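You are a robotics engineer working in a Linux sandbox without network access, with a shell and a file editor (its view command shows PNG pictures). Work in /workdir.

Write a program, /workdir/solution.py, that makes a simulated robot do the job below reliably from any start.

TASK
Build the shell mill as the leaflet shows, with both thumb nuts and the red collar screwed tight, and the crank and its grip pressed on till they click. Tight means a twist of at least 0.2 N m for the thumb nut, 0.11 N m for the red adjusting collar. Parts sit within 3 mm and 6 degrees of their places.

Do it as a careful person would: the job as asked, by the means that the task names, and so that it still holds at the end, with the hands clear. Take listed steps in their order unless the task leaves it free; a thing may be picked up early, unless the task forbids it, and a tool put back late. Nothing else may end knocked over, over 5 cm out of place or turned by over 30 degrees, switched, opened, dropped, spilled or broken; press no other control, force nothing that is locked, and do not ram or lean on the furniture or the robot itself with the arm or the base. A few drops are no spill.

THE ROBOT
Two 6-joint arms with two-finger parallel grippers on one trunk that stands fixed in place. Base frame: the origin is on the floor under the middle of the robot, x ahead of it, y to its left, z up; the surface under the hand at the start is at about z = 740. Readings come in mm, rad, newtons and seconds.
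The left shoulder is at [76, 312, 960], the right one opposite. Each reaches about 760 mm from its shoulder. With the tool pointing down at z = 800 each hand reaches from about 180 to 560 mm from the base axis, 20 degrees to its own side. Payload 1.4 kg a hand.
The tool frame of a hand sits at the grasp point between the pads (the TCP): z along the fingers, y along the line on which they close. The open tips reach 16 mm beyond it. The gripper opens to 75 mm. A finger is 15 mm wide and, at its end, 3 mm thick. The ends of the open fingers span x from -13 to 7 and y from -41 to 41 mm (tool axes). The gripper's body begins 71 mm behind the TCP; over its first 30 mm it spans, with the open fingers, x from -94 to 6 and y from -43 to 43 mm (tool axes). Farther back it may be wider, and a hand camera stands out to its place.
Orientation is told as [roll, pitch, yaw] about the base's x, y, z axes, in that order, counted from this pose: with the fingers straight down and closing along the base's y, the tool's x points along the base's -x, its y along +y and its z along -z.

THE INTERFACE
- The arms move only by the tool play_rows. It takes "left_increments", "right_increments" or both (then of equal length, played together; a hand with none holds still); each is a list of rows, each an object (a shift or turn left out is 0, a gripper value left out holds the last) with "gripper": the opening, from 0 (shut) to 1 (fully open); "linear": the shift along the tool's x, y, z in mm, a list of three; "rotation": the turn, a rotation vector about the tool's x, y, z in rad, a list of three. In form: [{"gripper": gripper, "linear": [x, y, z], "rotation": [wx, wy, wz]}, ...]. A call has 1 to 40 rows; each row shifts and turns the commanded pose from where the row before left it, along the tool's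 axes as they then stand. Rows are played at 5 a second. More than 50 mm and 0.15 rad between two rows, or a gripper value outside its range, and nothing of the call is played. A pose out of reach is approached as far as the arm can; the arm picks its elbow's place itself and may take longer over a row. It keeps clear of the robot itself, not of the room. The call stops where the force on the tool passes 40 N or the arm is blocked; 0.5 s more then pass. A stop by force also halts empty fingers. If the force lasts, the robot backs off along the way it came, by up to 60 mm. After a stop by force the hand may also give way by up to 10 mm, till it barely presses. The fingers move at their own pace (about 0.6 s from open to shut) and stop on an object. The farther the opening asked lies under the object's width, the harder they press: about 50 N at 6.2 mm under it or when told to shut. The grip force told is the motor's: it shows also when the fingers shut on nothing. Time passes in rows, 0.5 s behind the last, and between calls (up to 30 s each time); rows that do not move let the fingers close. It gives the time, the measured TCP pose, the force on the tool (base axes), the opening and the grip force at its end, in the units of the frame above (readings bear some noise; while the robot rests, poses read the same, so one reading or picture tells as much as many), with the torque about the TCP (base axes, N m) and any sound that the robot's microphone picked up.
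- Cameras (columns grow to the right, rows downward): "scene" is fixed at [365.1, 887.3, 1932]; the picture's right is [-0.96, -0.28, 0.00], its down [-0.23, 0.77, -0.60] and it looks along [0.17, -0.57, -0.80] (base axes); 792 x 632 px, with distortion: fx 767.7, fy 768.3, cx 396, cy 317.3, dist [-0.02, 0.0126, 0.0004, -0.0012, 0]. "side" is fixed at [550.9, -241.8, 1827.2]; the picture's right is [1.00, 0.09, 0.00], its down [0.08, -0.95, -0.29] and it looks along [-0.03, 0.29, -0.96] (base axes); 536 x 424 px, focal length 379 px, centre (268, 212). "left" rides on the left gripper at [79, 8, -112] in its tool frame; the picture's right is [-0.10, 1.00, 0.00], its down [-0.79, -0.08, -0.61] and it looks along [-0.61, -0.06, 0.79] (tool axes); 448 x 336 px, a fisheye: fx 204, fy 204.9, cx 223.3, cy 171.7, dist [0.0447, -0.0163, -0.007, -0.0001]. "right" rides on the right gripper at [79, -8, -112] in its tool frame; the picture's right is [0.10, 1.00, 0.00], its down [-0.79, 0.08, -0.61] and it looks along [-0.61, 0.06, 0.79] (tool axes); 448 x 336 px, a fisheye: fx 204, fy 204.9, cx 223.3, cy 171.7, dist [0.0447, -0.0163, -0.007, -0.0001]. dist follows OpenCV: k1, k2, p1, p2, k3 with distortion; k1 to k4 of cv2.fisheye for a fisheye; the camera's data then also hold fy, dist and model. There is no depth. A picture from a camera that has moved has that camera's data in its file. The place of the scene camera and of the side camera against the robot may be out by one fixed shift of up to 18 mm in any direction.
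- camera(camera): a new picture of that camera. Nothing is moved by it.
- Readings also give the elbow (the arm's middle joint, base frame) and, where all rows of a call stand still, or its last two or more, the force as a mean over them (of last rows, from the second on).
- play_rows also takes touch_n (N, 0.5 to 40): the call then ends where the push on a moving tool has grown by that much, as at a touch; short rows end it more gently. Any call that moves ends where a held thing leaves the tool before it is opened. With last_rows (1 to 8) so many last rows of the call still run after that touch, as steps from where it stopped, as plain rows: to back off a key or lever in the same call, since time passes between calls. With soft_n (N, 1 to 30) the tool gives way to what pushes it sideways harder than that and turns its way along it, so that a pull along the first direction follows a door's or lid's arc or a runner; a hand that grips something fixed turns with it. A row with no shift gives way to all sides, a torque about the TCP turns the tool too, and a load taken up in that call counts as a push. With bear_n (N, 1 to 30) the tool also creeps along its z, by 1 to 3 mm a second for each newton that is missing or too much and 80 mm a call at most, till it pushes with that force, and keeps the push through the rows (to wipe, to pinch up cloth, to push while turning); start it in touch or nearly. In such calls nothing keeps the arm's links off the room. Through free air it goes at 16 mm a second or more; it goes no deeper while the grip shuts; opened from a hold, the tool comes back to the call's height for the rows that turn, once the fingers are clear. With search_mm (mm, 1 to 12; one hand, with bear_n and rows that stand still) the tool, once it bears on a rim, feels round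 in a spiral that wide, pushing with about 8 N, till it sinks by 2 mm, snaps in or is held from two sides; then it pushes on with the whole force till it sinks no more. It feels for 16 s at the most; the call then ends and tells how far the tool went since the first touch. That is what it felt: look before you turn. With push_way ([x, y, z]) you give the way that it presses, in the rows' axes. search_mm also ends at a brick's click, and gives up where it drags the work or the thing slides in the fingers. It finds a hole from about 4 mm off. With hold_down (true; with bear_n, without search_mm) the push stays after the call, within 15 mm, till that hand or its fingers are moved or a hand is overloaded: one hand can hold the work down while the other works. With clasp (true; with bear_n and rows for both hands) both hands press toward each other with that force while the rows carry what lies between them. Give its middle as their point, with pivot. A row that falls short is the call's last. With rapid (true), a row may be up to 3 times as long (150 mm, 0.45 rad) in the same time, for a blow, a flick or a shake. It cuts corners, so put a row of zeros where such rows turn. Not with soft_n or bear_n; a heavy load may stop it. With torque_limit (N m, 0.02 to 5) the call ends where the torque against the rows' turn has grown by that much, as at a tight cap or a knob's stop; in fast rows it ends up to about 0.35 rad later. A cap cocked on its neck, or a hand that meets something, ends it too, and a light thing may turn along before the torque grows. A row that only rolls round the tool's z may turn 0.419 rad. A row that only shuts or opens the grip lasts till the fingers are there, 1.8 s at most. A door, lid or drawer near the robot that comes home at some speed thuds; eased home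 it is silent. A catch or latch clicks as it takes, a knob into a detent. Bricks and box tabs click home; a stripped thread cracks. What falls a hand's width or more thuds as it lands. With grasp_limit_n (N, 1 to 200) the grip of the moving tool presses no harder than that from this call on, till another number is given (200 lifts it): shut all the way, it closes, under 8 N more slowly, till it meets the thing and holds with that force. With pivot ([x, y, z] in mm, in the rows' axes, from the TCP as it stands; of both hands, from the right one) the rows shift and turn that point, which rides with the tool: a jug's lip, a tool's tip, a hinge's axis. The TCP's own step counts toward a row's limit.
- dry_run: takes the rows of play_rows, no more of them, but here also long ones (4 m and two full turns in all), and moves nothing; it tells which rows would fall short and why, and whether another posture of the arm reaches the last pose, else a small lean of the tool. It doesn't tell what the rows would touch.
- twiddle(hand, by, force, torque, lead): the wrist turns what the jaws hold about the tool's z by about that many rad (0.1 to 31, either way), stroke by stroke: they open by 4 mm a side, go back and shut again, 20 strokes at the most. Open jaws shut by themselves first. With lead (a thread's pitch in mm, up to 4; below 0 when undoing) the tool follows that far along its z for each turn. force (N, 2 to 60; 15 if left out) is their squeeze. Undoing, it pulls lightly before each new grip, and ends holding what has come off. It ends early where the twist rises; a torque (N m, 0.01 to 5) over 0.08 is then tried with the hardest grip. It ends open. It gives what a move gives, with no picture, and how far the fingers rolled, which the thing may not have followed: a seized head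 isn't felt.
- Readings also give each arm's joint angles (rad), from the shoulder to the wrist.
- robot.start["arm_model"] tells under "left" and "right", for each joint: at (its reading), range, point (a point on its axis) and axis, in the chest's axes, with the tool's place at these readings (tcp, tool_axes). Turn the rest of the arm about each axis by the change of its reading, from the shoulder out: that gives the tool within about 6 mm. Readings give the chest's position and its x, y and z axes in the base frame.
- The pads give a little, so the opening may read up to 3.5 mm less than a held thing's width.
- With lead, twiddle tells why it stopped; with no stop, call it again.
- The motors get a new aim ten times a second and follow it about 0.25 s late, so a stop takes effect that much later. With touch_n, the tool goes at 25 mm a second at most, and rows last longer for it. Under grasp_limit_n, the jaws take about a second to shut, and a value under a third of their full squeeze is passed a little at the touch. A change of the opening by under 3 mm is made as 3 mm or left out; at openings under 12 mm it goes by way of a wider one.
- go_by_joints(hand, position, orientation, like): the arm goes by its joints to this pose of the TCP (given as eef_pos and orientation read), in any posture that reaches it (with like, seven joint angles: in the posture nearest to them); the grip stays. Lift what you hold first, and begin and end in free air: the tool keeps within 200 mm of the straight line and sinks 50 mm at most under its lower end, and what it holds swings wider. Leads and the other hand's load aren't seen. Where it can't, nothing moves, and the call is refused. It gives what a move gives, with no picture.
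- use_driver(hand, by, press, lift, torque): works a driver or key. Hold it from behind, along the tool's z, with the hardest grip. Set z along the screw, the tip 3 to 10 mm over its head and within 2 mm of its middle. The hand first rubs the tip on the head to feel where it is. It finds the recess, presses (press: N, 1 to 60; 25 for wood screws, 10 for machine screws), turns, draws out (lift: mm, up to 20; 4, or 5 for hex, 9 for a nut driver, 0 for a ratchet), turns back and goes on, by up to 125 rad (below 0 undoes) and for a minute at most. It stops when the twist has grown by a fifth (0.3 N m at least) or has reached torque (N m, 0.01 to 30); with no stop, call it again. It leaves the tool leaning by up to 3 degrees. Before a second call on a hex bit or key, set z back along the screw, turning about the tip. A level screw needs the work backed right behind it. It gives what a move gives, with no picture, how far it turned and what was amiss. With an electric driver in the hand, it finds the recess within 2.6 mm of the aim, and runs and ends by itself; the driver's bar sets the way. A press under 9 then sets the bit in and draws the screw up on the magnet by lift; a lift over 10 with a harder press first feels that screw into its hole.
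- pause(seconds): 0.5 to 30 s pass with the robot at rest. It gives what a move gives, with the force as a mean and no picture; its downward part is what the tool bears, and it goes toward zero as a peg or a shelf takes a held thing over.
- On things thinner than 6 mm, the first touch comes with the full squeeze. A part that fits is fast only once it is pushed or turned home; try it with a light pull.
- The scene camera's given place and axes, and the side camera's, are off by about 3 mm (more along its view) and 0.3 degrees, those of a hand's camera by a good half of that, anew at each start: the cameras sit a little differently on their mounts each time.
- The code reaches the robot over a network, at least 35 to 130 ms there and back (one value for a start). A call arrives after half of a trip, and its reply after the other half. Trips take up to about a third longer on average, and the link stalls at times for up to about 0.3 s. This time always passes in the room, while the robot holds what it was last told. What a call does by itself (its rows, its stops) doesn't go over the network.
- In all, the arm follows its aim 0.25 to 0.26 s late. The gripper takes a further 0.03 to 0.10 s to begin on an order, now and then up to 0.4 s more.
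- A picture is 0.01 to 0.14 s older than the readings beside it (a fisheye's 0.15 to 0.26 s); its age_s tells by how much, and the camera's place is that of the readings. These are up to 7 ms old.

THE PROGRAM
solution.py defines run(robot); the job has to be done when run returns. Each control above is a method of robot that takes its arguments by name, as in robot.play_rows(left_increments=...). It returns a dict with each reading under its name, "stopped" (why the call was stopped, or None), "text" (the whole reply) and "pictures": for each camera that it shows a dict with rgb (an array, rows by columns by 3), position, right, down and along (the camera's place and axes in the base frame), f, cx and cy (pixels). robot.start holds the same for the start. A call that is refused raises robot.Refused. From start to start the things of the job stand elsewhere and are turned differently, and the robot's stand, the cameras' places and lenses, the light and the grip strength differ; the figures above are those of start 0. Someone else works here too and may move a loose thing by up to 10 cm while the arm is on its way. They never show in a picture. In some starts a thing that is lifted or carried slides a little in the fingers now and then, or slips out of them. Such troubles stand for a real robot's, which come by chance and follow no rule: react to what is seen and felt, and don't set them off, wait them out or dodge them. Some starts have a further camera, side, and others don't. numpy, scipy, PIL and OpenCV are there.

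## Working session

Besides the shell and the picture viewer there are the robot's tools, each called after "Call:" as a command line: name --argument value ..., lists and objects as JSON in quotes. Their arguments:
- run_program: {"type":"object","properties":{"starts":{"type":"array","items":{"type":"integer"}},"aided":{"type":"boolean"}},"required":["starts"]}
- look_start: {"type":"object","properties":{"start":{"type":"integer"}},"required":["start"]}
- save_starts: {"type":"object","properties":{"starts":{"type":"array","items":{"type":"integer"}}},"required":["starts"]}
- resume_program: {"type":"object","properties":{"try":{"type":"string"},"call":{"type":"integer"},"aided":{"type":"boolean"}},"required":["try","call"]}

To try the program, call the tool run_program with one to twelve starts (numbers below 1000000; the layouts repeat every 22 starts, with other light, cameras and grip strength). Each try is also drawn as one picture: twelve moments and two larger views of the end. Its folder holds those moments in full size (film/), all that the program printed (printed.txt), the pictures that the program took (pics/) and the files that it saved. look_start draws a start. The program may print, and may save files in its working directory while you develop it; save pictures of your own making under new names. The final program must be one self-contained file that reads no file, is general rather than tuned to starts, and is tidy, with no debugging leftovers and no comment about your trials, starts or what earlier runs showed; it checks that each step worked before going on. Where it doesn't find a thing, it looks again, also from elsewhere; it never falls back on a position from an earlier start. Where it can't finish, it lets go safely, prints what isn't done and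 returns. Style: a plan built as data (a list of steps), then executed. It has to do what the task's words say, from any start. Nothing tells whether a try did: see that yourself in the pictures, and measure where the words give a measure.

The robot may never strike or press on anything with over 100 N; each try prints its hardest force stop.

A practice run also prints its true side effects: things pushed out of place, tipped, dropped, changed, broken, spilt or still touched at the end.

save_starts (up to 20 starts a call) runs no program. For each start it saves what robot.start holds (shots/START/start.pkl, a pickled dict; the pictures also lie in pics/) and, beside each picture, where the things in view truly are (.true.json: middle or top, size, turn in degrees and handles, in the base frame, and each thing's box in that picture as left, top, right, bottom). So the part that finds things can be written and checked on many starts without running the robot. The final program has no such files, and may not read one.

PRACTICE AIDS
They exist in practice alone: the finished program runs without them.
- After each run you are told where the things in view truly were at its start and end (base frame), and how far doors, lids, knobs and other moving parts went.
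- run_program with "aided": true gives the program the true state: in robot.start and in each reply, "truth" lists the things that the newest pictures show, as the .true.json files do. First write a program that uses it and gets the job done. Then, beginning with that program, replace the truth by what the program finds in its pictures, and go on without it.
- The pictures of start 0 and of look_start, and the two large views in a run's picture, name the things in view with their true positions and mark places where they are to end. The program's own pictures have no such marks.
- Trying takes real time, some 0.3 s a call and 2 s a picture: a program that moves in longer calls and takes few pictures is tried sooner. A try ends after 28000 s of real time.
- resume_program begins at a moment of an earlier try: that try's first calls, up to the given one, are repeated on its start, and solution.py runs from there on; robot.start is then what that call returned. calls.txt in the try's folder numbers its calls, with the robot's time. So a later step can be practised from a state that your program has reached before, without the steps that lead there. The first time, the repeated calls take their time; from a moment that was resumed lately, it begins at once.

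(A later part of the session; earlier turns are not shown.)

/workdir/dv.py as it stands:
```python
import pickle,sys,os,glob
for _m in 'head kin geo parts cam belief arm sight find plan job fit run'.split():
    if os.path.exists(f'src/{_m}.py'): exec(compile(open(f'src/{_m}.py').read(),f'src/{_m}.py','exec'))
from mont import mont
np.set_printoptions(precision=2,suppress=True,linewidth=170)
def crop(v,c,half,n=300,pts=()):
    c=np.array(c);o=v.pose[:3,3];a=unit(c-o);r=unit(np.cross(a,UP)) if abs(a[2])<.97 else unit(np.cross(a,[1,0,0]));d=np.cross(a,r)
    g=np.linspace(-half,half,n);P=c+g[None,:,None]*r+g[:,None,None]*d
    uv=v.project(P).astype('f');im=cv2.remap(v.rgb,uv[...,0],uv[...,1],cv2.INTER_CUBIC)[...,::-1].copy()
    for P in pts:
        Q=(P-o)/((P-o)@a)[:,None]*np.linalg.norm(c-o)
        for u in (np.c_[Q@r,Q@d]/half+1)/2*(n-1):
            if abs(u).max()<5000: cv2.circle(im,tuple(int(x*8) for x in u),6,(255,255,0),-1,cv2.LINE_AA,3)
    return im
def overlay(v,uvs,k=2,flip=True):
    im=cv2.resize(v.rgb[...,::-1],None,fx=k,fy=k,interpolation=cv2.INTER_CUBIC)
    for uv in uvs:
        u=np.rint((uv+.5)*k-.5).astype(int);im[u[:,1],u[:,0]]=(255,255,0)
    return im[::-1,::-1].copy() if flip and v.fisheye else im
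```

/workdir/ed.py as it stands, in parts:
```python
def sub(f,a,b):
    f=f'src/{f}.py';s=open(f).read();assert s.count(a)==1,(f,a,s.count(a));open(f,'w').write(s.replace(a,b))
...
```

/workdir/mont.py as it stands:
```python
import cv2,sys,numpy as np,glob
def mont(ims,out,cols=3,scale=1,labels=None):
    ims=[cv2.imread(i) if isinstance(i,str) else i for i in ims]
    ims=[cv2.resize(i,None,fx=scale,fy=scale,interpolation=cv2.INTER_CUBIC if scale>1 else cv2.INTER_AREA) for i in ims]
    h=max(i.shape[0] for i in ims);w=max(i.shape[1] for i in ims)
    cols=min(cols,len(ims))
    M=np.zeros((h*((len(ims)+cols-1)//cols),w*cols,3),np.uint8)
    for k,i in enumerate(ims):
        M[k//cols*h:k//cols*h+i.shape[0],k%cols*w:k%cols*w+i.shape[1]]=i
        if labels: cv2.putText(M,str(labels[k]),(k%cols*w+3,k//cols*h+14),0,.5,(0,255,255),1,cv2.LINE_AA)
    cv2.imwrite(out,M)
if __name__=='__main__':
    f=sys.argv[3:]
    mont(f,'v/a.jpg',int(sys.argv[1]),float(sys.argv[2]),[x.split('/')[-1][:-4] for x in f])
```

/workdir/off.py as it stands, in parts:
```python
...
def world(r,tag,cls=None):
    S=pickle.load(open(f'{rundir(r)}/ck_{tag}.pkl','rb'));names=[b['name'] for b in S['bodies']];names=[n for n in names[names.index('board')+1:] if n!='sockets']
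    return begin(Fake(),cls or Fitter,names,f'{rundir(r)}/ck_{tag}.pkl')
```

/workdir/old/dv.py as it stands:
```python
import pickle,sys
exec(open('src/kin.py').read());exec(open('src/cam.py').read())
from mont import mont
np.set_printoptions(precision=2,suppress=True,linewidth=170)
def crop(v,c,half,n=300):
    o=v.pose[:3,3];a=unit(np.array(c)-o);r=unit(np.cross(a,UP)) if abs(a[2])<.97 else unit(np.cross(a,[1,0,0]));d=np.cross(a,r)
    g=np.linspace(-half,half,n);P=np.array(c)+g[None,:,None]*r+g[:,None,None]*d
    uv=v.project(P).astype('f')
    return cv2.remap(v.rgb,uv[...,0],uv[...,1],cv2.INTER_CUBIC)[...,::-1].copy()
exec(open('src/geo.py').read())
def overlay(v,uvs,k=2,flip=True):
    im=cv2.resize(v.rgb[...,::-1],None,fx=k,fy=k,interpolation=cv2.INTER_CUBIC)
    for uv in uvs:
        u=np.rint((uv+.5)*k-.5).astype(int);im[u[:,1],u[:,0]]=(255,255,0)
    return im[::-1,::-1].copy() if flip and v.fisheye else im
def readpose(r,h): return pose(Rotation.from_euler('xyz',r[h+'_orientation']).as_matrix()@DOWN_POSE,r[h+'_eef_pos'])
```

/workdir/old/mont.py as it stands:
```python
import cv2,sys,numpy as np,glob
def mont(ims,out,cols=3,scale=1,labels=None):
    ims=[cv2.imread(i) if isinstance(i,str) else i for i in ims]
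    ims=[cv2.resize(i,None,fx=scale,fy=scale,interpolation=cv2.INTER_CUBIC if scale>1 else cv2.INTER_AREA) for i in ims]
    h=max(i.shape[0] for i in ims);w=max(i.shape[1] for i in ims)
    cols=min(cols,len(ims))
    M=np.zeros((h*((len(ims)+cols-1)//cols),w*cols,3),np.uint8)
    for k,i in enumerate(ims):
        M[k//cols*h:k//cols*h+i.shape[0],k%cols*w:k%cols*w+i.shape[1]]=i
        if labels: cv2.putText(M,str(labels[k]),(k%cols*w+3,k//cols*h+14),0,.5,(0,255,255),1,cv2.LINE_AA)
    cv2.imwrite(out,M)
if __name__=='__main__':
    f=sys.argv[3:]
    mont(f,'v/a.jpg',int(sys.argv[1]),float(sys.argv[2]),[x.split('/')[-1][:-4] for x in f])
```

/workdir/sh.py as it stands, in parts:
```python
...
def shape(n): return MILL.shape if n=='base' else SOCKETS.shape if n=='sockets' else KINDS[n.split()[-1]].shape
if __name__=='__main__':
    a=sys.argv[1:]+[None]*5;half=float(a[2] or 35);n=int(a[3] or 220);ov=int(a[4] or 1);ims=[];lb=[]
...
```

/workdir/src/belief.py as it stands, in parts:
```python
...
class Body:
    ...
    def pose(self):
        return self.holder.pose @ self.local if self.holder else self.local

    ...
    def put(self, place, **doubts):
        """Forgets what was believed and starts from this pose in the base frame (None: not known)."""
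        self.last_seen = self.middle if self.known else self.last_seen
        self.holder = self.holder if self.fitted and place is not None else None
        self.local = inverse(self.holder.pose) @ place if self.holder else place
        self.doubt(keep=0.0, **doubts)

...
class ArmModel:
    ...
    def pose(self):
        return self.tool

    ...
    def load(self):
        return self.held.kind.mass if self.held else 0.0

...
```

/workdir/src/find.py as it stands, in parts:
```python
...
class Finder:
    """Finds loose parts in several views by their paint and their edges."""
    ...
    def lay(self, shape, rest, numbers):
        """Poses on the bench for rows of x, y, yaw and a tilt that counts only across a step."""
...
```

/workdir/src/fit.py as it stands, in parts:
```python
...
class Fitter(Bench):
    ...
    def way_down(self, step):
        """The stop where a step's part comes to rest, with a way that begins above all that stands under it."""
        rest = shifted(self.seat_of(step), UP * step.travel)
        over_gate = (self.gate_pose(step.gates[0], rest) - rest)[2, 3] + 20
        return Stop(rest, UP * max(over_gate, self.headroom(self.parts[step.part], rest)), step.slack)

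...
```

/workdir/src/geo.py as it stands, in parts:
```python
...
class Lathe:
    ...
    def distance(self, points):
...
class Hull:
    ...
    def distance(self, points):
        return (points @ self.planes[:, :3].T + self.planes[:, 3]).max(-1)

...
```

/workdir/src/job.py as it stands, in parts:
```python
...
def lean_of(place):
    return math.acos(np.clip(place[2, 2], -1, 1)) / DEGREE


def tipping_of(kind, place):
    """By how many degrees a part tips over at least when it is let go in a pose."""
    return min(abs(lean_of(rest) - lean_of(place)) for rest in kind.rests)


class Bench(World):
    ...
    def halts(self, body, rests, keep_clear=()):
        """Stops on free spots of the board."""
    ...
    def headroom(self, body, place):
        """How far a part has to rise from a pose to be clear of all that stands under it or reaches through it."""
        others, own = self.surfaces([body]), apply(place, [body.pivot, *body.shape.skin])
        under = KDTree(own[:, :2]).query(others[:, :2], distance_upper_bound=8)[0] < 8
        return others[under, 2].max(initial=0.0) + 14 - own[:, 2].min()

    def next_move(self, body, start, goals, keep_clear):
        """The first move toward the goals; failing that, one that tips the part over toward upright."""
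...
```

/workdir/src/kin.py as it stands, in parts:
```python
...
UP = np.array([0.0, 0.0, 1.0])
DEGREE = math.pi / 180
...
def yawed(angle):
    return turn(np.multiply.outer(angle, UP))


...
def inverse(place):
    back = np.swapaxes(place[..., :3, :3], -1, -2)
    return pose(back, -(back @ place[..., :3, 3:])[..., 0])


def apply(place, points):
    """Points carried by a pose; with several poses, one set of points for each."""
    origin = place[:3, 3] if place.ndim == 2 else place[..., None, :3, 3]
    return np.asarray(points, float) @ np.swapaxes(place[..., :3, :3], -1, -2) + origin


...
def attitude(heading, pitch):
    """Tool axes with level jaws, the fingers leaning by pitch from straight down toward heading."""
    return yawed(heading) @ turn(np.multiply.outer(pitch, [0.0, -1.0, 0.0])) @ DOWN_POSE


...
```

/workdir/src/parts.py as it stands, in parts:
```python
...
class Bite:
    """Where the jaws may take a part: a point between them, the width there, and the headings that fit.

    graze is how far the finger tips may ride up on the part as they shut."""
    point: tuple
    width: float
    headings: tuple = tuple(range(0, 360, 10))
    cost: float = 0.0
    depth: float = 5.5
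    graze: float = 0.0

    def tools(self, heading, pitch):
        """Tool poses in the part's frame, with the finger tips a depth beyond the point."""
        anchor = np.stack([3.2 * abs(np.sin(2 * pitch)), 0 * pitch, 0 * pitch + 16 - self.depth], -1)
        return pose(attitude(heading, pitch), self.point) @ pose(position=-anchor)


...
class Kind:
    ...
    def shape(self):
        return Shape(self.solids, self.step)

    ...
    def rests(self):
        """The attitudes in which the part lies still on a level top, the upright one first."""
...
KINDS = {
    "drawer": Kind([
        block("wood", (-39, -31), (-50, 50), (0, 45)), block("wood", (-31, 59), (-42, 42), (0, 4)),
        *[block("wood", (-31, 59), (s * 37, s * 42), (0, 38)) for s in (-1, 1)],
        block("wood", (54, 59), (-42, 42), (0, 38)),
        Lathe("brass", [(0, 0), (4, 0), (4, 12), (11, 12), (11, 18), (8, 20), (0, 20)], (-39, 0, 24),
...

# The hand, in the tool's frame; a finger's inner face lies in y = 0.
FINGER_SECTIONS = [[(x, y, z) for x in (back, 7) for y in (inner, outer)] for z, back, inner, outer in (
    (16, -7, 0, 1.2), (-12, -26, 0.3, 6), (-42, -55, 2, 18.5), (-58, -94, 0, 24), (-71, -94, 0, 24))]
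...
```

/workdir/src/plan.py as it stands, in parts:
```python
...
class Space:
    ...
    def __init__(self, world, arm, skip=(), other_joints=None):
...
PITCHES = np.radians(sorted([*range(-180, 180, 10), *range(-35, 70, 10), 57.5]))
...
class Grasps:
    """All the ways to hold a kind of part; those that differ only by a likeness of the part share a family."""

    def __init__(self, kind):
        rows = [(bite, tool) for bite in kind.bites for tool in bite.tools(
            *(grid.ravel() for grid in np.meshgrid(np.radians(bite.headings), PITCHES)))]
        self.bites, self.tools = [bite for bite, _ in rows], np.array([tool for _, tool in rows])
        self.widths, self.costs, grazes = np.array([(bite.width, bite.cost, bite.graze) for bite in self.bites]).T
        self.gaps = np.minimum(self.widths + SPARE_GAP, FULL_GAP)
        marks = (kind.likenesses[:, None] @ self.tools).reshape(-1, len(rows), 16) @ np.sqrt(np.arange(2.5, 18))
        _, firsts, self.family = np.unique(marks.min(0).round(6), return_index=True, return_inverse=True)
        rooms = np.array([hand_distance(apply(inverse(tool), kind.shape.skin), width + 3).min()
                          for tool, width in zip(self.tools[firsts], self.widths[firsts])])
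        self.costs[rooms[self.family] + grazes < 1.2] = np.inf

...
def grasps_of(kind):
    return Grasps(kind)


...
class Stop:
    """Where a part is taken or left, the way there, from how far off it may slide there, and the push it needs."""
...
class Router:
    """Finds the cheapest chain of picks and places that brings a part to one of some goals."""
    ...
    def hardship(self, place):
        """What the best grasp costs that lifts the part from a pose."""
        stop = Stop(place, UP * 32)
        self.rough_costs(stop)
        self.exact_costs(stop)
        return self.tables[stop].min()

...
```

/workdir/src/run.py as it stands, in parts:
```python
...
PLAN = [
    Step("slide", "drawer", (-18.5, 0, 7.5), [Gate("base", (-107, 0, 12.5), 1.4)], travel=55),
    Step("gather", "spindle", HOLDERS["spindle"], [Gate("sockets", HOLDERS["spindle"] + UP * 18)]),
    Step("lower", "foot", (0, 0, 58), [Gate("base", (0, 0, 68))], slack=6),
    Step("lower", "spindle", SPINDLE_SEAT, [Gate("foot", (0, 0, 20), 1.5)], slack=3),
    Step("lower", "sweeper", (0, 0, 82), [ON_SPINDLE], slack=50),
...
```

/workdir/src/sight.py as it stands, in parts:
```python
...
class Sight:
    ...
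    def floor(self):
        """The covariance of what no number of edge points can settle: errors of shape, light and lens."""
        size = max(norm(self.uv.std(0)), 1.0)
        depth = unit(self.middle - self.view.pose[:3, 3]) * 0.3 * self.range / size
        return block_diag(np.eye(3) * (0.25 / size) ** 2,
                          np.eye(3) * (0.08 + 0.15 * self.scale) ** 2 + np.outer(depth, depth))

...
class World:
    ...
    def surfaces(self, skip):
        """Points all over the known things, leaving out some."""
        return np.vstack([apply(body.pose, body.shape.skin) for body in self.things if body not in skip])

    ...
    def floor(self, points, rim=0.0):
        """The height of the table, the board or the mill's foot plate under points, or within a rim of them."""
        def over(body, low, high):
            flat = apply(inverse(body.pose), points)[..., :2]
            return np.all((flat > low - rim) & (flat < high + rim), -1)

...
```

```bash
cd /workdir && for f in off.py r4.py r5.py exp9.py exp10.py; do echo "## $f"; cat $f; done; cat src/find.py | sed -n 1,235p
```

```text
## off.py
from dv import *
import builtins
_d=open('dev.py').read().replace("LOG=open('log.txt','w')","LOG=sys.stdout")
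exec(compile(_d,'dev.py','exec'))
class Fake:
    Refused=Exception
    start=pickle.load(open('shots/0/start.pkl','rb'))
def rundir(r): return f'runs/{r}' if os.path.isdir(f'runs/{r}') else sorted(glob.glob(f'runs/{r}*'))[-1]
def world(r,tag,cls=None):
    S=pickle.load(open(f'{rundir(r)}/ck_{tag}.pkl','rb'));names=[b['name'] for b in S['bodies']];names=[n for n in names[names.index('board')+1:] if n!='sockets']
    return begin(Fake(),cls or Fitter,names,f'{rundir(r)}/ck_{tag}.pkl')
## r4.py
from r3 import *
H,P,R=(g.ravel()*DEGREE for g in np.meshgrid(np.arange(-100,100,5),np.arange(25,86,2.5),np.arange(-180,180,10)))
for L,n,x,y,mx,my in CASES:
  b=w.parts[n];b.put(M@pose(position=(x,y,-9)));bite=b.kind.bites[0];top=b.shape.skin[:,2].max()
  for dx in (0,30):
    setmill(mx+dx,my);out=[]
    for a in w.arms.values():
        tools=pose(attitude(H,P)@yawed(R),apply(b.pose,(0,-SIDE[a.name]*(bite.width/2+8),top-4)))@pose(position=(0,0,-16))
        sp=Space(w,a,[],[w.other(a).home]);j=a.joints_at(tools);ok=np.flatnonzero(np.isfinite(strain(a,j)))
        if not len(ok): continue
        ok=ok[sp.link_room(j[ok])>0]
        if not len(ok): continue
        room=np.concatenate([sp.room(j[k],0,10.,np.nan) for k in np.array_split(ok,len(ok)//50+1)])
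        i=ok[room.argmax()];out.append(f"{a.name} n{(room>1).sum()} {room.max():.0f} h{H[i]/DEGREE:.0f} p{P[i]/DEGREE:.0f} r{R[i]/DEGREE:.0f}")
    builtins.print(L,n,dx,*out,sep=' | ')
  b.put(None)
## r5.py
from r3 import *
sp=w.parts['spindle'];import dv
dv.print=lambda *a:None
for L,n,x,y,mx,my in CASES+[(11,'foot',96,135,555,0),(11,'foot',96,135,505,-50)]:
    b=w.parts[n];b.put(M@pose(position=(x,y,-9)));out=[]
    for dx in (-20,10,40):
        setmill(mx+dx,my);t=time.time()
        h=Router(w,b).hardship(b.pose);lanes=w.lanes(b)
        R=Router(w,sp);st=Stop(sp.pose,UP*32)
        c,stops,holds=R.checked_chain([[st],lanes])
        if c<np.inf:
            side,fam=divmod(holds[0],len(R.tables[st])//2)
            k,l=(np.where(R.grasps.family==fam,R.costs[s][side],np.inf).argmin() for s in stops)
            out.append(f"{h:.1f} {'LR'[side]}{R.grasps.bites[k].point[2]} {c:.1f} {hp(sp.pose@R.grasps.tools[k])}>{hp(stops[1].place@R.grasps.tools[l])} {stops[1].way[:2].round()} {time.time()-t:.0f}s")
        else: out.append(f'{h:.1f} FAIL {[round(l.cost,1) for l in lanes]}')
    builtins.print(L,n,*out,sep=' | ');b.put(None)
## exp9.py
def run(robot):
    def show(r): print(r['right_eef_pos'],r['right_orientation'],r['right_wrist_force'],r['right_wrist_torque'],r['right_joint angles'],r.get('stopped'))
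    r=robot.pause(seconds=.5);show(r)
    d=read_pose(r,'right')[:3,:3].T@[0,0,-1.5]
    for k in range(8):
        r=robot.play_rows(right_increments=[{'linear':d.tolist()}]);show(r)
        if r['stopped']: break
    robot.camera(camera='scene');robot.camera(camera='right')
## exp10.py
NAMES=[k for k in KINDS if k!='nut']+['left nut','right nut']
def trouble_log(w): pass
def run(robot):
    w=begin(robot,Fitter,NAMES,CK)
    try:
        if CK or persevere(w,w.prepare,lambda:None):
            for name in STEPS:
                body=w.parts[name];FOCUS[0]=name;w.setbacks=0
                if w.is_hidden(body): continue
                try:
                    w.confirm(body)
                    stops=w.halts(body,[turn([0,s*a*DEGREE,0]) for a in (100,115,130) for s in (-1,1)])
                    for s in stops: s.place=shifted(s.place,UP*45);s.cost=-lean_of(s.place)/20+7
                    start=Stop(body.pose,UP*32)
                    move=Router(w,body).first_move(start,stops,list)
                    w.take(body,move);arm=move.arm
                    arm.glide(shifted(arm.tool,start.way))
                    w.carry(arm,move.place)
                    w.let_go(arm,UP*30);body.put(None)
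                    point=np.append(body.last_seen[:2],w.plank.pose[2,3])
                    views=[w.overview(w.nearer_arm(point),point,swing) for swing in (-0.8,0.8)]
                    checkpoint(w,name)
                    Finder(w,views).find([body])
                    print('FIRST',name,body.known and (round(body.score,2),round(lean_of(body.pose))))
                    if body.known:
                        views+=w.close_ups(body,4)
                        body.put(None);Finder(w,views[:5]).find([body])
                        print('SECOND',name,body.known and (round(body.score,2),round(lean_of(body.pose))))
                    pickle.dump([(v.name,v.rgb,v.pose,[p for s,p in v.hands]) for v in views],open(f'views_{name.replace(" ","_")}.pkl','wb'))
                except Setback as e:
                    print('Setback',name,e);persevere(w,w.free_hands,lambda:None)
    except Exception: print('CRASH',traceback.format_exc()[-900:])
    checkpoint(w,'end');finish()


# ---------------------------------------------------------------- finding loose parts

# Mean and spread of log(red / green), log(blue / green) and log(green), counted from the board's colour.
PAINTS = {
    "board": ((0.0, 0.0, 0.0), (0.04, 0.045, 0.18)),
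    "table": ((0.13, -0.13, -0.28), (0.05, 0.08, 0.18)),
    "wood": ((0.18, -0.2, -0.45), (0.09, 0.11, 0.45)),
    "steel": ((-0.05, 0.12, -0.4), (0.11, 0.18, 0.5)),
    "grey": ((-0.16, 0.31, -0.3), (0.07, 0.09, 0.35)),
    "white": ((-0.16, 0.28, 0.35), (0.08, 0.1, 0.3)),
    "brass": ((0.14, -0.72, -0.45), (0.12, 0.24, 0.5)),
    "yellow": ((-0.01, -0.5, 0.05), (0.06, 0.2, 0.3)),
    "orange": ((0.45, -0.36, -0.35), (0.12, 0.16, 0.4)),
    "red": ((0.8, 0.12, -0.8), (0.2, 0.12, 0.4)),
    "green": ((-0.68, -0.1, -0.7), (0.25, 0.09, 0.45)),
    "blue": ((-0.35, 0.65, -0.8), (0.15, 0.2, 0.4)),
}
PAINT = {name: index for index, name in enumerate(PAINTS)}
BENCH = np.array([[-276.0, -600.0], [260.0, 560.0]])
GOLDEN_ANGLE = 2.39996
COMPASS = np.array([swung(swung(*np.eye(3)[:2], GOLDEN_ANGLE * k)[0], UP, math.asin(k / 60))[0]
                    for k in np.arange(-59.5, 60)])
EDGE_SAMPLES, PAINT_SAMPLES = 44, 16


def lattice(low, high, step):
    """Points of a level grid, as an array of rows by columns by 3."""
    x, y = np.meshgrid(*(np.arange(a, b + 0.1, step) for a, b in zip(low, high)), indexing="ij")
    return np.stack([x, y, 0 * x], -1)


def sample(image, uv, layer=()):
    column, row = (np.clip(uv[..., k] + 0.5, 0, image.shape[-1 - k] - 1).astype(np.int32) for k in (0, 1))
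    return image[(*layer, row, column)]


@cache
def aspects(shape):
    """For each direction of the compass: points on edges, points a little along these, and painted points."""
    points, paints, count = [], [], np.arange(300)
    for direction in COMPASS:
        eye = shape.middle + 300 * direction
        edges, ways = shape.edges(eye, 1.5)
        disc = swung(*np.linalg.svd(direction[None])[2][1:], GOLDEN_ANGLE * count)[0] * np.sqrt(count / 300)[:, None]
        rays = unit(shape.middle + shape.radius * disc - eye)
        depth, solid = shape.cast(eye, rays)
        hits = np.flatnonzero(np.isfinite(depth))
        hits = hits[np.linspace(0, len(hits) - 1, PAINT_SAMPLES).astype(int)]
        pick = np.linspace(0, len(edges) - 1, EDGE_SAMPLES).astype(int)
        points.append(np.vstack([edges[pick], edges[pick] + ways[pick], eye + rays[hits] * depth[hits, None]]))
        paints.append([PAINT[shape.solids[index].paint] for index in solid[hits]])
    return np.array(points, np.float32), np.array(paints)


@dataclass
class Offer:
    """A pose in which a shape may lie."""
    score: float
    shape: Shape
    place: np.ndarray
    doubts: dict

    def meets(self, other):
        return (self.shape.distance(apply(inverse(self.place) @ other.place, other.shape.skin)) < 3).mean() > 0.05


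class Chart:
    """A view with the odds of each paint at each pixel, and the pixels that nothing known covers."""

    def __init__(self, world, view):
        self.view, eye = view, view.pose[:3, 3]
        pixels = lattice((0, 0), np.array(view.rgb.shape[:2]) - 1, 2)[..., 1::-1] + 0.5
        self.rays = view.rays(pixels) @ view.pose[:3, :3].T
        self.open = view.shows(pixels)
        for shape, place in view.hands + [(thing.shape, thing.pose) for thing in world.things]:
            self.cover(shape, place)
        shades = np.log(cv2.GaussianBlur(view.rgb.astype(np.float32), (0, 0), 0.7) + 12)
        uv = view.project(apply(world.plank.pose, lattice(*BOARD, 20).reshape(-1, 3)))
        uv = uv[sample(self.free, uv)]
        if len(uv):
            shades -= np.median(sample(shades.transpose(2, 0, 1), uv, [slice(None)]), 1)
        tints = shades @ np.array([[1, 0, 0], [-1, -1, 1], [0, 1, 0]], np.float32)
        odds = np.array([np.exp(-0.5 * (((tints - mean) / spread) ** 2).sum(-1)) / spread.prod()
                         for mean, spread in np.float32(list(PAINTS.values()))])
        self.paints = (255 * odds / (odds + 0.5 * (odds[0] + odds[1]) + 4)).astype(np.uint8)
        angle, strength = view.edges
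        ground = eye + self.rays * (eye[2] - world.plank.pose[2, 3]) / np.maximum(-self.rays[..., 2:], 1e-3)
        on_table = apply(inverse(world.plank.pose), ground)[..., 0] > BENCH[0, 0]
        strength = np.clip(strength / 20 - 0.3, 0, 1) * self.free * on_table.repeat(2, 0).repeat(2, 1)
        total, *aligned = (cv2.GaussianBlur(strength * part, (0, 0), 5)
                           for part in (1, np.cos(2 * angle), np.sin(2 * angle)))
        self.busy = total - 0.75 * np.hypot(*aligned)

    def cover(self, shape, place):
        eye = apply(inverse(place), self.view.pose[:3, 3])
        self.open[self.open] = np.isinf(shape.cast(eye, self.rays[self.open] @ place[:3, :3])[0])
        self.free = cv2.erode(self.open.repeat(2, 0).repeat(2, 1).astype(np.uint8), np.ones((5, 5))) > 0


class Finder:
    """Finds loose parts in several views by their paint and their edges."""

    def __init__(self, world, views):
        self.world, self.charts = world, [Chart(world, view) for view in views]
        self.grid = apply(world.plank.pose, lattice(*BENCH, 4))
        self.grid[..., 2] = world.floor(self.grid) + 12
        self.pixels = [view.project(self.grid) for view in views]
        self.nearness = [(300 / norm(self.grid - view.pose[:3, 3])) ** 4 for view in views]
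        paper = [PAINT["grey"], PAINT["white"]]
        pale = self.from_above([chart.paints[paper].max(0) / 255 for chart in self.charts], 1e-3)
        pale = cv2.morphologyEx((pale > 0.5).astype(np.uint8), cv2.MORPH_CLOSE, np.ones((5, 9)))
        _, labels, stats, _ = cv2.connectedComponentsWithStats(cv2.morphologyEx(pale, cv2.MORPH_OPEN, np.ones((9, 19))))
        self.clutter = (labels > 0) & (stats[labels, cv2.CC_STAT_AREA] > 400)

    def leaflet(self):
        """Along the mill's y: how far behind the mill the table is free."""
        x, y = (np.arange(low, high + 0.1, 4) for low, high in BENCH.T)
        behind = np.where(self.clutter & (x[:, None] > BOARD[1, 0]) & (y > -300), x[:, None], x[-1]).min(0)
        return y, cv2.erode(behind[None], np.ones((1, 11)))[0] - 4

    def weights(self):
        return np.array([sample(chart.free, uv) for chart, uv in zip(self.charts, self.pixels)]) * self.nearness

    def from_above(self, images, caution=0.2):
        """One image for each chart, merged into a map of the bench."""
        weights, values = self.weights(), [sample(image, uv) for image, uv in zip(images, self.pixels)]
        return (weights * values).sum(0) / (weights.sum(0) + caution)

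    def spots(self, shape, count):
        """Where a shape was last seen and the places that look most like it, each with the charts that show it best."""
        painted = self.from_above([chart.paints[PAINT[shape.solids[0].paint]] / 255 for chart in self.charts])
        uncluttered = 1 - cv2.dilate(self.clutter * 1.0, np.ones((13, 13)))
        busy = self.from_above([chart.busy for chart in self.charts]) * uncluttered
        heat = cv2.GaussianBlur((painted + 0.03) * busy, (0, 0), shape.radius / 10, borderType=cv2.BORDER_CONSTANT)
        for body in self.world.parts.values():
            if body.shape is shape and body.lost:
                heat.flat[norm((self.grid - body.last_seen)[..., :2]).argmin()] += 1
                count += 1
        for _ in range(count):
            spot = self.grid.reshape(-1, 3)[heat.argmax()]
            near = norm(self.grid - spot) < 0.7 * shape.radius + 16
            heat[near] = 0
            yield spot, [self.charts[index] for index in np.argsort(-self.weights()[:, near].sum(1))[:3]]

    def lay(self, shape, rest, numbers):
        """Poses on the bench for rows of x, y, yaw and a tilt that counts only across a step."""
        places = pose(yawed(numbers[:, 2]) @ rest, numbers[:, :3] * [1, 1, 0]) @ pose(position=-shape.middle)
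        skin = shape.skin[::1 + len(shape.skin) // 70]
        points = apply(places, skin)
        heights = self.world.floor(points)
        slope = ((heights.mean(1, keepdims=True) - heights)[..., None] * points).mean(1).round(3) * [1, 1, 0]
        downhill = np.sign(slope) * (abs(slope) == abs(slope).max(1, keepdims=True))
        rotations = turn(np.cross(UP, downhill) * numbers[:, 3:]) @ places[:, :3, :3]
        places = pose(rotations, numbers[:, :3] * [1, 1, 0]) @ pose(position=-shape.middle)
        points = apply(places, skin)
        return shifted(places, UP * (self.world.floor(points) - points[..., 2]).max(1, keepdims=True))

    @staticmethod
    def score(shape, places, charts, blur):
        """How well the charts back each of these poses."""
        (points, paints), sums, counts = aspects(shape), 0.0, 0.3
        for chart in charts:
            view = chart.view
            aspect = ((apply(inverse(places), [view.pose[:3, 3]])[:, 0] - shape.middle) @ COMPASS.T).argmax(1)
            local = (inverse(view.pose) @ places).astype(np.float32)
            uv = view.pixels(points[aspect] @ local[:, :3, :3].transpose(0, 2, 1) + local[:, None, :3, 3])
            edges, ahead, painted = np.split(uv, [EDGE_SAMPLES, 2 * EDGE_SAMPLES], 1)
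            signs = (view.edge_score(edges, (ahead - edges)[..., ::-1] * [1, -1], blur),
                     sample(chart.paints, painted, [paints[aspect]]) / 255)
            free = sample(chart.free, edges), sample(chart.free, painted)
            sums = sums + np.array([(sign * shown).mean(1) for sign, shown in zip(signs, free)])
            counts = counts + np.array([shown.mean(1) for shown in free])
        edges, paint = sums / counts
        return (edges + 0.02 * blur) * (paint + 0.5)

    def search(self, shape, rest, spot, charts, crowd):
        """The score and the pose of the best fit near a spot, for a shape that lies on one of its sides."""
        random = self.world.random
        numbers = random.normal([*spot[:2], 0, 0.2], [2 + 0.22 * shape.radius] * 2 + [9, 0.35],
                                (int(crowd * (2 + shape.radius / 8)), 4))
        for blur in (5.0, 2.5, 2.5, 2.5, 1.2, 1.2)[int(shape.radius < 25):]:
            places = self.lay(shape, rest, numbers)
            scores = self.score(shape, places, charts, blur)
            best = numbers[np.argsort(-scores)[:crowd // 5]]
            steps = random.normal(size=(crowd, 4)) * [1, 1, 2 / shape.radius, 2 / shape.radius] * blur * 0.6
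            numbers = np.vstack([best, best[(random.random(crowd) ** 2 * len(best)).astype(int)] + steps])
        return scores.max(), places[scores.argmax()]

    def offer(self, shape, place, charts):
        outline = apply(place, shape.middle + (shape.skin - shape.middle) * (1 + 3 / shape.radius))
        loose = np.ptp(self.world.floor(outline)) > 1 or abs(place[2, 2]) < 0.9
        doubts = dict(tilt=5.0, height=1.5) if loose else dict(tilt=0.3, height=0.2)
        place, support = refine([chart.view for chart in charts], shape, place, [self.world.plank, *self.world.things],
                                spreads(yaw=6.0, level=3.0, **doubts))
        score = (self.score(shape, place[None], charts, 1.2)[0] + support) / 2
        on_table = apply(inverse(self.world.plank.pose) @ place, shape.middle)[0] > BENCH[0, 0]
        return Offer(on_table * score * (0.95 + 0.05 * place[2, 2]), shape, place, doubts)

    def offers(self, kind, count, rounds):
        """The best fits of a kind at each of its likeliest spots."""
        tries = [(self.search(kind.shape, rest, spot, charts, 50), rest, spot, charts)
                 for spot, charts in self.spots(kind.shape, count) for rest in kind.rests]
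        bar = 0.6 * max(score for (score, _), *_ in tries)
        for (score, place), rest, spot, charts in tries:
            if score > bar:
                yield self.offer(kind.shape, place, charts)
                for _ in range(rounds):
                    yield self.offer(kind.shape, self.search(kind.shape, rest, spot, charts, 120)[1], charts)

    def share_out(self, bodies, count, rounds, least):
        """Gives each body a site of its own, so that together they fit best."""
        kinds = dict.fromkeys(body.kind for body in bodies)
        offers = [offer for kind in kinds for offer in self.offers(kind, count, rounds)]
        sites, best, scores = [], {}, np.zeros((len(bodies), len(offers) + len(bodies)))
        for offer in sorted(offers, key=lambda offer: -offer.score):
            site = next((index for index, first in enumerate(sites) if first.meets(offer)), len(sites))
            if site == len(sites):
                sites.append(offer)
            for row, body in enumerate(bodies):
                if body.shape is offer.shape:
                    scores[row, site] = best.setdefault((row, site), offer).score
        for row, site in zip(*linear_sum_assignment(-np.maximum(scores, 0.22))):
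            body = bodies[row]
            body.score = scores[row, site]
            if body.score > least:
                body.put(best[row, site].place, level=1.5, yaw=120 / body.shape.radius, **best[row, site].doubts)
                for chart in self.charts:
                    chart.cover(body.shape, body.pose)

    def find(self, bodies):
        """Places the large parts first, and among these the clearest first, as each find hides false leads."""
        for radius, *thoroughness in ((30, 4, 1, 0.46), (0, 5, 1, 0.46), (0, 5, 2, 0.36), (0, 4, 5, 0.22)):
            self.share_out([body for body in bodies if not body.known and body.shape.radius > radius], *thoroughness)
```

```bash
cd /workdir && cat > d1.py <<'P'
# d1.py make | run k n [fails.pkl]
from off import *
import dv,off
dv.print=off.print=lambda *a,**k:None
P=builtins.print
RUNS=[d.split('/')[1] for d in sorted(glob.glob('runs/03[68]_*/ck_19.pkl'))]
IDX=[0,2,3,4,5,6,7,8,9,10,11,12,13,14,16,17,18,19]
def make():
    rg=np.random.default_rng(1);C=[]
    for r in RUNS:
        for i in IDX:
            w=world(r,str(i));b=w.parts[PLAN[i].part]
            if not b.known: continue
            F=Finder.__new__(Finder);F.world=w;others=w.surfaces([b]);n=len(b.kind.rests)
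            k=int(rg.integers(n))
            for _ in range(200):
                xy=(b.middle+(w.mill.middle-b.middle)*rg.uniform(0,.6))[:2]+rg.normal(0,35,2)
                pl=F.lay(b.shape,b.kind.rests[k],np.array([[*xy,rg.uniform(0,6.28),0]]))[0]
                sk=apply(pl,b.shape.skin)
                if b.shape.distance(apply(inverse(pl),others)).min()>1 and np.ptp(w.floor(sk))<1 and apply(inverse(w.plank.pose),sk)[:,0].min()>-270 and w.mill.shape.distance(apply(inverse(w.mill.pose),sk+UP*55)).min()>0: C.append((r,i,k,pl));break
    pickle.dump(C,open('/tmp/cases.pkl','wb'));P(len(C))
def test(c):
    r,i,k,pl=c;w=world(r,str(i));s=PLAN[i];b=w.parts[s.part];b.put(pl);w.setbacks=2
    if i==0: goals=w.halts(b,b.kind.rests[:1])
    else: goals=[w.way_down(s)]
    t=time.time();out=[]
    for n in range(4):
        st=Stop(b.pose,UP*max(32.,w.headroom(b,b.pose)))
        try: m=w.next_move(b,st,goals,())
        except Setback: out.append('FAIL h=%.1f'%Router(w,b).hardship(b.pose));break
        out.append(f'{m.arm.name[0]}{b.kind.bites.index(m.bite) if not isinstance(m.bite.point,np.ndarray) else "x"}>{lean_of(m.place):.0f}')
        if m.stop in goals or lean_of(m.place)<5: break
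        if tipping_of(b.kind,m.place)>4: break
        b.put(m.place)
    P(r,i,s.part,'lean %.0f'%lean_of(pl),apply(inverse(w.mill.pose)@pl,b.pivot).round(),*out,'%.0fs'%(time.time()-t),flush=True)
if __name__=='__main__':
    if sys.argv[1]=='make':
        for n,k in KINDS.items(): P(n,[round(lean_of(r)) for r in k.rests])
        make()
    else:
        C=pickle.load(open('/tmp/cases.pkl','rb'))
        if len(sys.argv)>4:
            keep={tuple(l.split()[:2]) for l in open(sys.argv[4])};C=[c for c in C if (c[0],str(c[1])) in keep]
        for c in C[int(sys.argv[2])::int(sys.argv[3])]: test(c)
P
export OMP_NUM_THREADS=1 OPENBLAS_NUM_THREADS=1; time python3 d1.py make; (timeout 450 python3 d1.py run 0 2 > /tmp/d0.txt 2>&1 & timeout 450 python3 d1.py run 1 2 > /tmp/d1.txt 2>&1; wait); cat /tmp/d0.txt /tmp/d1.txt | wc -l; cat /tmp/d0.txt /tmp/d1.txt | grep -v '^03.*[0-9]s$' | head; cat /tmp/d0.txt /tmp/d1.txt | grep FAIL | sort -k2,2n
```

```text
drawer [0, 176, 90, 90, 90, 90, 90]
foot [0, 180, 69]
spindle [0, 92, 180]
sweeper [0, 180, 90, 90, 90]
cone [0, 180, 112]
worm [0, 90, 180]
housing [0, 180, 90, 90]
ring [0, 180, 90]
hopper [0, 180, 61, 61]
guard [0, 180, 90, 90]
bridge [0, 90, 180, 139]
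top [0, 180, 72]
nut [0, 180, 90]
collar [0, 180, 90]
crank [0, 90, 90, 177]
grip [0, 81, 180]
brush [0, 88, 180]
394
151
036_start23 0 drawer lean 90 [  -3. -158.   47.] FAIL h=inf 7s
036_start24 0 drawer lean 90 [ 131. -173.   38.] FAIL h=inf 6s
036_start28 0 drawer lean 90 [  35. -132.   59.] FAIL h=inf 4s
036_start29 0 drawer lean 90 [ -21. -152.   47.] FAIL h=inf 6s
036_start35 0 drawer lean 90 [ 144. -165.   50.] FAIL h=inf 5s
036_start36 0 drawer lean 90 [   4. -161.   47.] FAIL h=inf 5s
036_start37 0 drawer lean 90 [  -4. -164.   59.] FAIL h=inf 6s
038_start47 0 drawer lean 90 [ -64. -180.   47.] FAIL h=inf 5s
038_start48 0 drawer lean 90 [   8. -164.   47.] FAIL h=inf 5s
038_start49 0 drawer lean 176 [  18. -194.   20.] FAIL h=inf 4s
038_start53 0 drawer lean 176 [   3. -174.   20.] FAIL h=inf 3s
036_start23 2 foot lean 180 [-217.   75.   10.] FAIL h=inf 7s
036_start38 2 foot lean 0 [151.  71.   1.] FAIL h=inf 0s
036_start39 2 foot lean 180 [-20. 103.  10.] FAIL h=inf 6s
036_start37 3 spindle lean 92 [  5. 119.   6.] FAIL h=inf 17s
038_start47 3 spindle lean 92 [ -6. 119.   6.] FAIL h=inf 11s
036_start24 4 sweeper lean 180 [-166.  -97.    6.] FAIL h=8.1 17s
036_start28 4 sweeper lean 180 [ -24. -168.    6.] FAIL h=inf 8s
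036_start29 5 cone lean 112 [ -3. 210.  15.] FAIL h=inf 9s
036_start38 6 worm lean 90 [ -19. -299.   11.] FAIL h=inf 7s
038_start47 7 housing lean 90 [ 57. 189.  30.] FAIL h=inf 11s
036_start28 9 hopper lean 61 [  17. -317.   30.] FAIL h=inf 4s
038_start44 10 guard lean 180 [-52. 323.   7.] FAIL h=inf 4s
036_start24 11 bridge lean 139 [-48. 196.  13.] FAIL h=inf 6s
036_start28 11 bridge lean 180 [-135.  303.   10.] FAIL h=inf 4s
036_start30 11 bridge lean 180 [-14. 246.  10.] FAIL h=inf 5s
036_start35 11 bridge lean 90 [-26. 164.  11.] FAIL h=inf 7s
036_start37 11 bridge lean 139 [-151.  240.   13.] FAIL h=inf 5s
038_start48 11 bridge lean 139 [-14. 167.  13.] FAIL h=inf 6s
038_start49 11 bridge lean 180 [-37. 170.  10.] FAIL h=inf 5s
036_start28 12 top lean 180 [107. 154.   3.] FAIL h=inf 7s
036_start38 12 top lean 180 [ 22. 116.  12.] FAIL h=inf 7s
036_start30 13 left nut lean 90 [ 52. 134.  14.] FAIL h=inf 7s
038_start48 13 left nut lean 180 [-122.  -77.    7.] FAIL h=inf 6s
036_start23 17 crank lean 90 [-144. -160.    9.] r0>90 r0>90 r0>90 FAIL h=-0.7 315s
036_start24 17 crank lean 177 [ -14. -121.    9.] FAIL h=inf 8s
036_start39 17 crank lean 90 [  26. -278.    9.] FAIL h=inf 17s
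038_start49 18 brush lean 88 [ 11. 119.   7.] FAIL h=inf 10s
036_start24 19 grip lean 81 [  54. -128.   13.] FAIL h=inf 8s
real	0m13.200s
user	0m11.537s
sys	0m0.655s
```

```bash
cd /workdir && cat ed.py; grep -n "PITCHES\|\.bites\|grasps_of\|headings" src/*.py | grep -v "^src/parts" | cut -c1-170; grep -n "def whims" -A6 src/sight.py; grep -n "def open_air" -A14 src/sight.py; grep -n "def floor" -A8 src/sight.py; grep -n "def surfaces" -A6 src/sight.py; cat /tmp/d0.txt /tmp/d1.txt | grep -v FAIL | grep -v "lean 0" | sort -k2,2n | cut -d' ' -f3- | awk '{printf "%s | ", $0} NR%2==0{print ""}'
```

```text
def sub(f,a,b):
    f=f'src/{f}.py';s=open(f).read();assert s.count(a)==1,(f,a,s.count(a));open(f,'w').write(s.replace(a,b))
def cut(f,a,b,new):
    f=f'src/{f}.py';s=open(f).read();i=s.index(a);j=s.index(b,i) if b else len(s);open(f,'w').write(s[:i]+new+s[j:])
src/fit.py:385:        self.bite = Bite(self.body.kind.bites[0].point + 2.2 * UP, self.body.kind.bites[0].width)
src/fit.py:418:        headings, self.heading = self.heading + (heading - self.heading) * shares, heading
src/fit.py:419:        tools = self.body.pose @ self.bite.tools(headings, np.full_like(headings, self.pitch))
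src/job.py:222:        flat = len(bite.headings) < 3
src/job.py:278:        headings, pitches = (grid.ravel() * DEGREE for grid in np.meshgrid(range(-90, 91, 15), range(-30, 90, 2)))
src/job.py:279:        places = pose(attitude(headings, pitches) @ body.local[:3, :3]) @ pose(position=-body.pivot)
src/plan.py:180:PITCHES = np.radians(sorted([*range(-180, 180, 10), *range(-35, 70, 10), 57.5]))
src/plan.py:188:        rows = [(bite, tool) for bite in kind.bites for tool in bite.tools(
src/plan.py:189:            *(grid.ravel() for grid in np.meshgrid(np.radians(bite.headings), PITCHES)))]
src/plan.py:190:        self.bites, self.tools = [bite for bite, _ in rows], np.array([tool for _, tool in rows])
src/plan.py:191:        self.widths, self.costs, grazes = np.array([(bite.width, bite.cost, bite.graze) for bite in self.bites]).T
src/plan.py:206:def grasps_of(kind):
src/plan.py:235:        self.world, self.body, self.grasps = world, body, grasps_of(body.kind)
src/plan.py:327:        return Move(self.spaces[side].arm, self.grasps.bites[take], self.grasps.tools[take], stops[1], place,
150:    def whims(self, count):
151-        """Random costs that grow with each setback, so that a new attempt goes another way."""
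152-        return self.random.normal(size=count) * 0.5 * min(self.setbacks, 4) if self.setbacks else 0.0
153-
154-    def floor(self, points, rim=0.0):
155-        """The height of the table, the board or the mill's foot plate under points, or within a rim of them."""
156-        def over(body, low, high):
163:    def open_air(self, points):
164-        """How far points lie over the bench and short of the leaflet."""
165-        x, y, z = np.moveaxis(apply(inverse(self.plank.pose), points), -1, 0)
166-        floor = self.floor(points, rim=0.0 if self.setbacks else 2.5)
167-        return np.minimum(points[..., 2] - floor, np.interp(y, *self.leaflet) + LEAFLET_LEAN * z - x)
168-
169-    def hands(self):
170-        return [each for arm in self.arms.values() for each in arm.hand_at(arm.tool)]
171-
172-    def sight(self, view, body):
173-        view.pose = self.cameras[view.name].camera
174-        others = [(thing.shape, thing.pose) for thing in (self.plank, *self.things) if thing is not body]
175-        return Sight(view, body.shape, body.pose, others + self.hands())
176-
177-    def snap(self, name):
30:    def floor(self):
31-        """The covariance of what no number of edge points can settle: errors of shape, light and lens."""
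32-        size = max(norm(self.uv.std(0)), 1.0)
33-        depth = unit(self.middle - self.view.pose[:3, 3]) * 0.3 * self.range / size
34-        return block_diag(np.eye(3) * (0.25 / size) ** 2,
35-                          np.eye(3) * (0.08 + 0.15 * self.scale) ** 2 + np.outer(depth, depth))
36-
37-    def gather(self, move, reach):
38-        """Finds the picture's edges near where the shape's lie after a move."""
--
154:    def floor(self, points, rim=0.0):
155-        """The height of the table, the board or the mill's foot plate under points, or within a rim of them."""
156-        def over(body, low, high):
157-            flat = apply(inverse(body.pose), points)[..., :2]
158-            return np.all((flat > low - rim) & (flat < high + rim), -1)
159-
160-        table = self.plank.pose[2, 3] - BOARD_THICKNESS
161-        return table + BOARD_THICKNESS * over(self.plank, *BOARD) + PLATE_THICKNESS * over(self.mill, *PLATE)
162-
140:    def surfaces(self, skip):
141-        """Points all over the known things, leaving out some."""
142-        return np.vstack([apply(body.pose, body.shape.skin) for body in self.things if body not in skip])
143-
144-    def named(self, name):
145-        return {"base": self.mill, "sockets": self.sockets, **self.parts}[name]
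146-
drawer lean 176 [  11. -171.   20.] r0>176 r0>90 l0>0 3s | foot lean 69 [-166.  -10.   10.] l0>0 1s | 
spindle lean 92 [-22. 140.   6.] l1>0 2s | spindle lean 180 [  3. 160.  73.] l1>92 l1>0 3s | 
spindle lean 180 [ -1. 135.  73.] l1>92 l1>0 3s | spindle lean 92 [ -8. 163.   6.] l1>0 0s | 
spindle lean 180 [ 29. 182.  73.] l1>92 l1>0 3s | spindle lean 180 [ 49. 137.  73.] l1>92 l1>0 2s | 
sweeper lean 180 [-105.  -73.    6.] rx>140 17s | sweeper lean 90 [-189. -244.    8.] rx>0 5s | 
sweeper lean 180 [-116. -171.    6.] rx>140 14s | sweeper lean 90 [-130. -152.    8.] rx>90 lx>0 8s | 
cone lean 112 [-112.  149.   15.] l0>112 l0>0 3s | cone lean 180 [-150.  166.   12.] l0>112 l0>0 3s | 
cone lean 180 [-110.  199.   12.] l0>112 r0>0 3s | cone lean 112 [  0. 209.  15.] l0>112 l0>0 2s | 
cone lean 112 [-73. 388.  15.] l0>0 1s | cone lean 112 [-69. 117.  15.] l0>0 1s | 
cone lean 180 [-97. 269.  12.] l0>112 l0>0 2s | cone lean 112 [-108.  356.   15.] l0>112 r0>0 2s | 
worm lean 90 [  66. -217.   11.] r0>90 r0>0 2s | worm lean 180 [-111. -218.   12.] r0>90 r0>0 2s | 
housing lean 90 [-21. 165.  30.] l0>90 r0>0 4s | housing lean 90 [-97. 322.  30.] l0>0 1s | 
housing lean 180 [-75. 368.  16.] l0>140 3s | housing lean 90 [ -5. 260.  30.] l0>90 r0>0 3s | 
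housing lean 90 [ 51. 174.  30.] l0>0 1s | housing lean 90 [  0. 195.  30.] l0>0 1s | 
housing lean 90 [-14. 205.  30.] l0>0 1s | housing lean 180 [ -8. 193.  16.] l0>140 4s | 
ring lean 90 [-132.  -73.   28.] r0>0 1s | ring lean 180 [ -69. -374.   13.] r0>90 r0>0 2s | 
ring lean 90 [ -99. -211.   28.] r0>90 r0>0 2s | ring lean 90 [-156. -289.   28.] r0>90 r0>0 2s | 
ring lean 90 [-138. -145.   28.] r0>0 1s | ring lean 90 [ -90. -207.   28.] l0>0 0s | 
hopper lean 180 [ -26. -285.   20.] r0>140 9s | hopper lean 180 [   6. -304.   20.] r0>140 8s | 
hopper lean 61 [   6. -314.   30.] r1>0 0s | hopper lean 61 [  -2. -394.   30.] r1>0 0s | 
hopper lean 180 [ -18. -319.   20.] r0>140 8s | hopper lean 61 [ -70. -236.   30.] r1>0 2s | 
hopper lean 180 [  43. -171.   20.] r1>140 9s | hopper lean 180 [  16. -188.   20.] r1>140 8s | 
hopper lean 61 [ -20. -183.   30.] r1>0 1s | hopper lean 180 [  -5. -223.   20.] r0>140 8s | 
guard lean 90 [-94. 205.  27.] l0>0 1s | guard lean 90 [ -3. 264.  27.] l0>0 1s | 
guard lean 90 [  5. 189.  27.] r0>0 0s | guard lean 90 [ 51. 135.  27.] l0>0 0s | 
top lean 72 [-71. 169.  11.] l0>0 0s | left nut lean 90 [-123.  -93.   14.] l0>0 0s | 
left nut lean 90 [-117.   62.   14.] l0>0 0s | left nut lean 90 [-204.   50.   14.] l0>0 0s | 
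left nut lean 90 [-133.   52.   14.] l0>0 0s | left nut lean 90 [-123.  -62.   14.] r0>0 0s | 
left nut lean 90 [-171.   44.   14.] l0>0 0s | right nut lean 90 [100. -97.   5.] r0>90 r0>0 1s | 
collar lean 90 [-135.  145.   19.] l0>0 0s | collar lean 180 [-16. 167.  11.] l0>90 l0>0 2s | 
collar lean 90 [  5. 307.  19.] l0>0 0s | collar lean 180 [-83. 161.  11.] l0>90 l0>0 2s | 
collar lean 180 [ 65. 331.  11.] l0>90 l0>0 2s | collar lean 90 [-24. 195.  19.] l0>0 0s | 
collar lean 180 [-95. 238.  11.] l0>90 l0>0 2s | collar lean 90 [-140.  246.   19.] l0>0 0s | 
brush lean 88 [ 32. 290.   7.] l1>88 l1>0 6s | brush lean 180 [-14. 269.  45.] l1>88 r1>0 4s | 
brush lean 88 [-63. 181.   7.] l1>0 3s | brush lean 180 [-15. 253.  45.] l1>88 r1>0 7s | 
brush lean 180 [-43. 196.  45.] l1>88 r1>0 5s | brush lean 180 [-54. 278.  45.] l1>88 r1>0 6s | 
brush lean 180 [-24. 202.  45.] l1>88 r1>0 5s | brush lean 180 [-34. 246.  45.] l1>88 l1>0 4s | 
brush lean 88 [-79. 312.   7.] l1>88 r1>0 6s | grip lean 180 [-124. -104.   17.] r0>95 11s | 
grip lean 180 [  39. -127.   17.] r0>95 8s | grip lean 180 [ -30. -133.   17.] r0>95 8s | 
```

```bash
cd /workdir && python3 - <<'P'
from ed import *
sub('parts','''    graze is how far the finger tips may ride up on the part as they shut."""
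''','''    graze is how far the finger tips may ride up on the part as they shut; endwise jaws shut along its z."""
''')
sub('parts','''    graze: float = 0.0

''','''    graze: float = 0.0
    endwise: bool = False

''')
sub('parts','''        return pose(attitude(heading, pitch), self.point) @ pose(position=-anchor)''',
'''        return pose(attitude(heading, pitch) @ yawed(self.endwise * math.pi / 2), self.point) @ pose(position=-anchor)''')
sub('parts','''
# The hand, in the tool's frame''','''

def by_ends(height, depth=3.5, y=0.0):
    return Bite((0, y, height / 2), height, cost=3.0, depth=depth, endwise=True)


def by_sides(z, width, **options):
    return Bite((0, 0, z), width, cost=2.0, depth=3.5, **options)


# Further bites for parts that have fallen over.
SPARE_BITES = {KINDS[name]: bites for name, bites in {
    "foot": [by_ends(20), by_sides(5, 15.4)],
    "sweeper": [by_ends(12), by_sides(4, 18)],
    "cone": [by_ends(24), by_sides(3.5, 36)],
    "worm": [by_ends(24), by_sides(12, 23)],
    "housing": [by_ends(32, depth=-14), by_sides(11, 60)],
    "ring": [by_ends(26, depth=-10), by_sides(12, 58)],
    "hopper": [Bite(yawed(h * DEGREE) @ (0, 39.5, 36), 3, (h, h + 180), 3.0, depth=4) for h in (40, 140, 220, 320)],
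    "guard": [by_ends(14), by_sides(1.5, 56)],
    "bridge": [by_ends(20), by_sides(5, 25, headings=(0, 180))],
    "top": [by_ends(23), by_sides(6, 15)],
    "nut": [by_ends(14), by_sides(6, 27.6)],
    "collar": [by_ends(22, depth=0)],
    "crank": [by_ends(18), by_ends(5.5, y=-28), by_sides(6, 22, headings=(0, 180)),
              Bite((0, -28, 3), 14, (0, 180), 2.0, depth=3.5), Bite((0, -73.5, 15), 8, cost=4.0, depth=3.5)],
    "grip": [by_ends(34), by_sides(9, 20.5)],
}.items()}

# The hand, in the tool's frame''')
sub('plan','''    def __init__(self, kind):
        rows = [(bite, tool) for bite in kind.bites for tool in bite.tools(
            *(grid.ravel() for grid in np.meshgrid(np.radians(bite.headings), PITCHES)))]
''','''    def __init__(self, kind, bites):
        rows = [(bite, tool) for bite in bites for tool in bite.tools(*(
            grid.ravel() * DEGREE for grid in np.meshgrid(bite.headings, (-90, 90) if bite.endwise else PITCHES)))]
''')
sub('plan','PITCHES = np.radians(sorted([*range(-180, 180, 10), *range(-35, 70, 10), 57.5]))','PITCHES = sorted([*range(-180, 180, 10), *range(-35, 70, 10), 57.5])')
sub('plan','''def grasps_of(kind):
    return Grasps(kind)''','''def grasps_of(kind, fallen):
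    return Grasps(kind, kind.bites + SPARE_BITES.get(kind, []) * fallen)''')
sub('plan','''        self.world, self.body, self.grasps = world, body, grasps_of(body.kind)''','''        self.world, self.body, self.grasps = world, body, grasps_of(body.kind, bool(body.pose[2, 2] < 0.7))''')
P
grep -n "class Stop" -A9 src/plan.py
```

```text
211:class Stop:
212-    """Where a part is taken or left, the way there, from how far off it may slide there, and the push it needs."""
213-    place: np.ndarray
214-    way: np.ndarray
215-    slack: float = 0.0
216-    push: float = 0.0
217-    cost: float = 0.0
218-
219-
220-@dataclass
```

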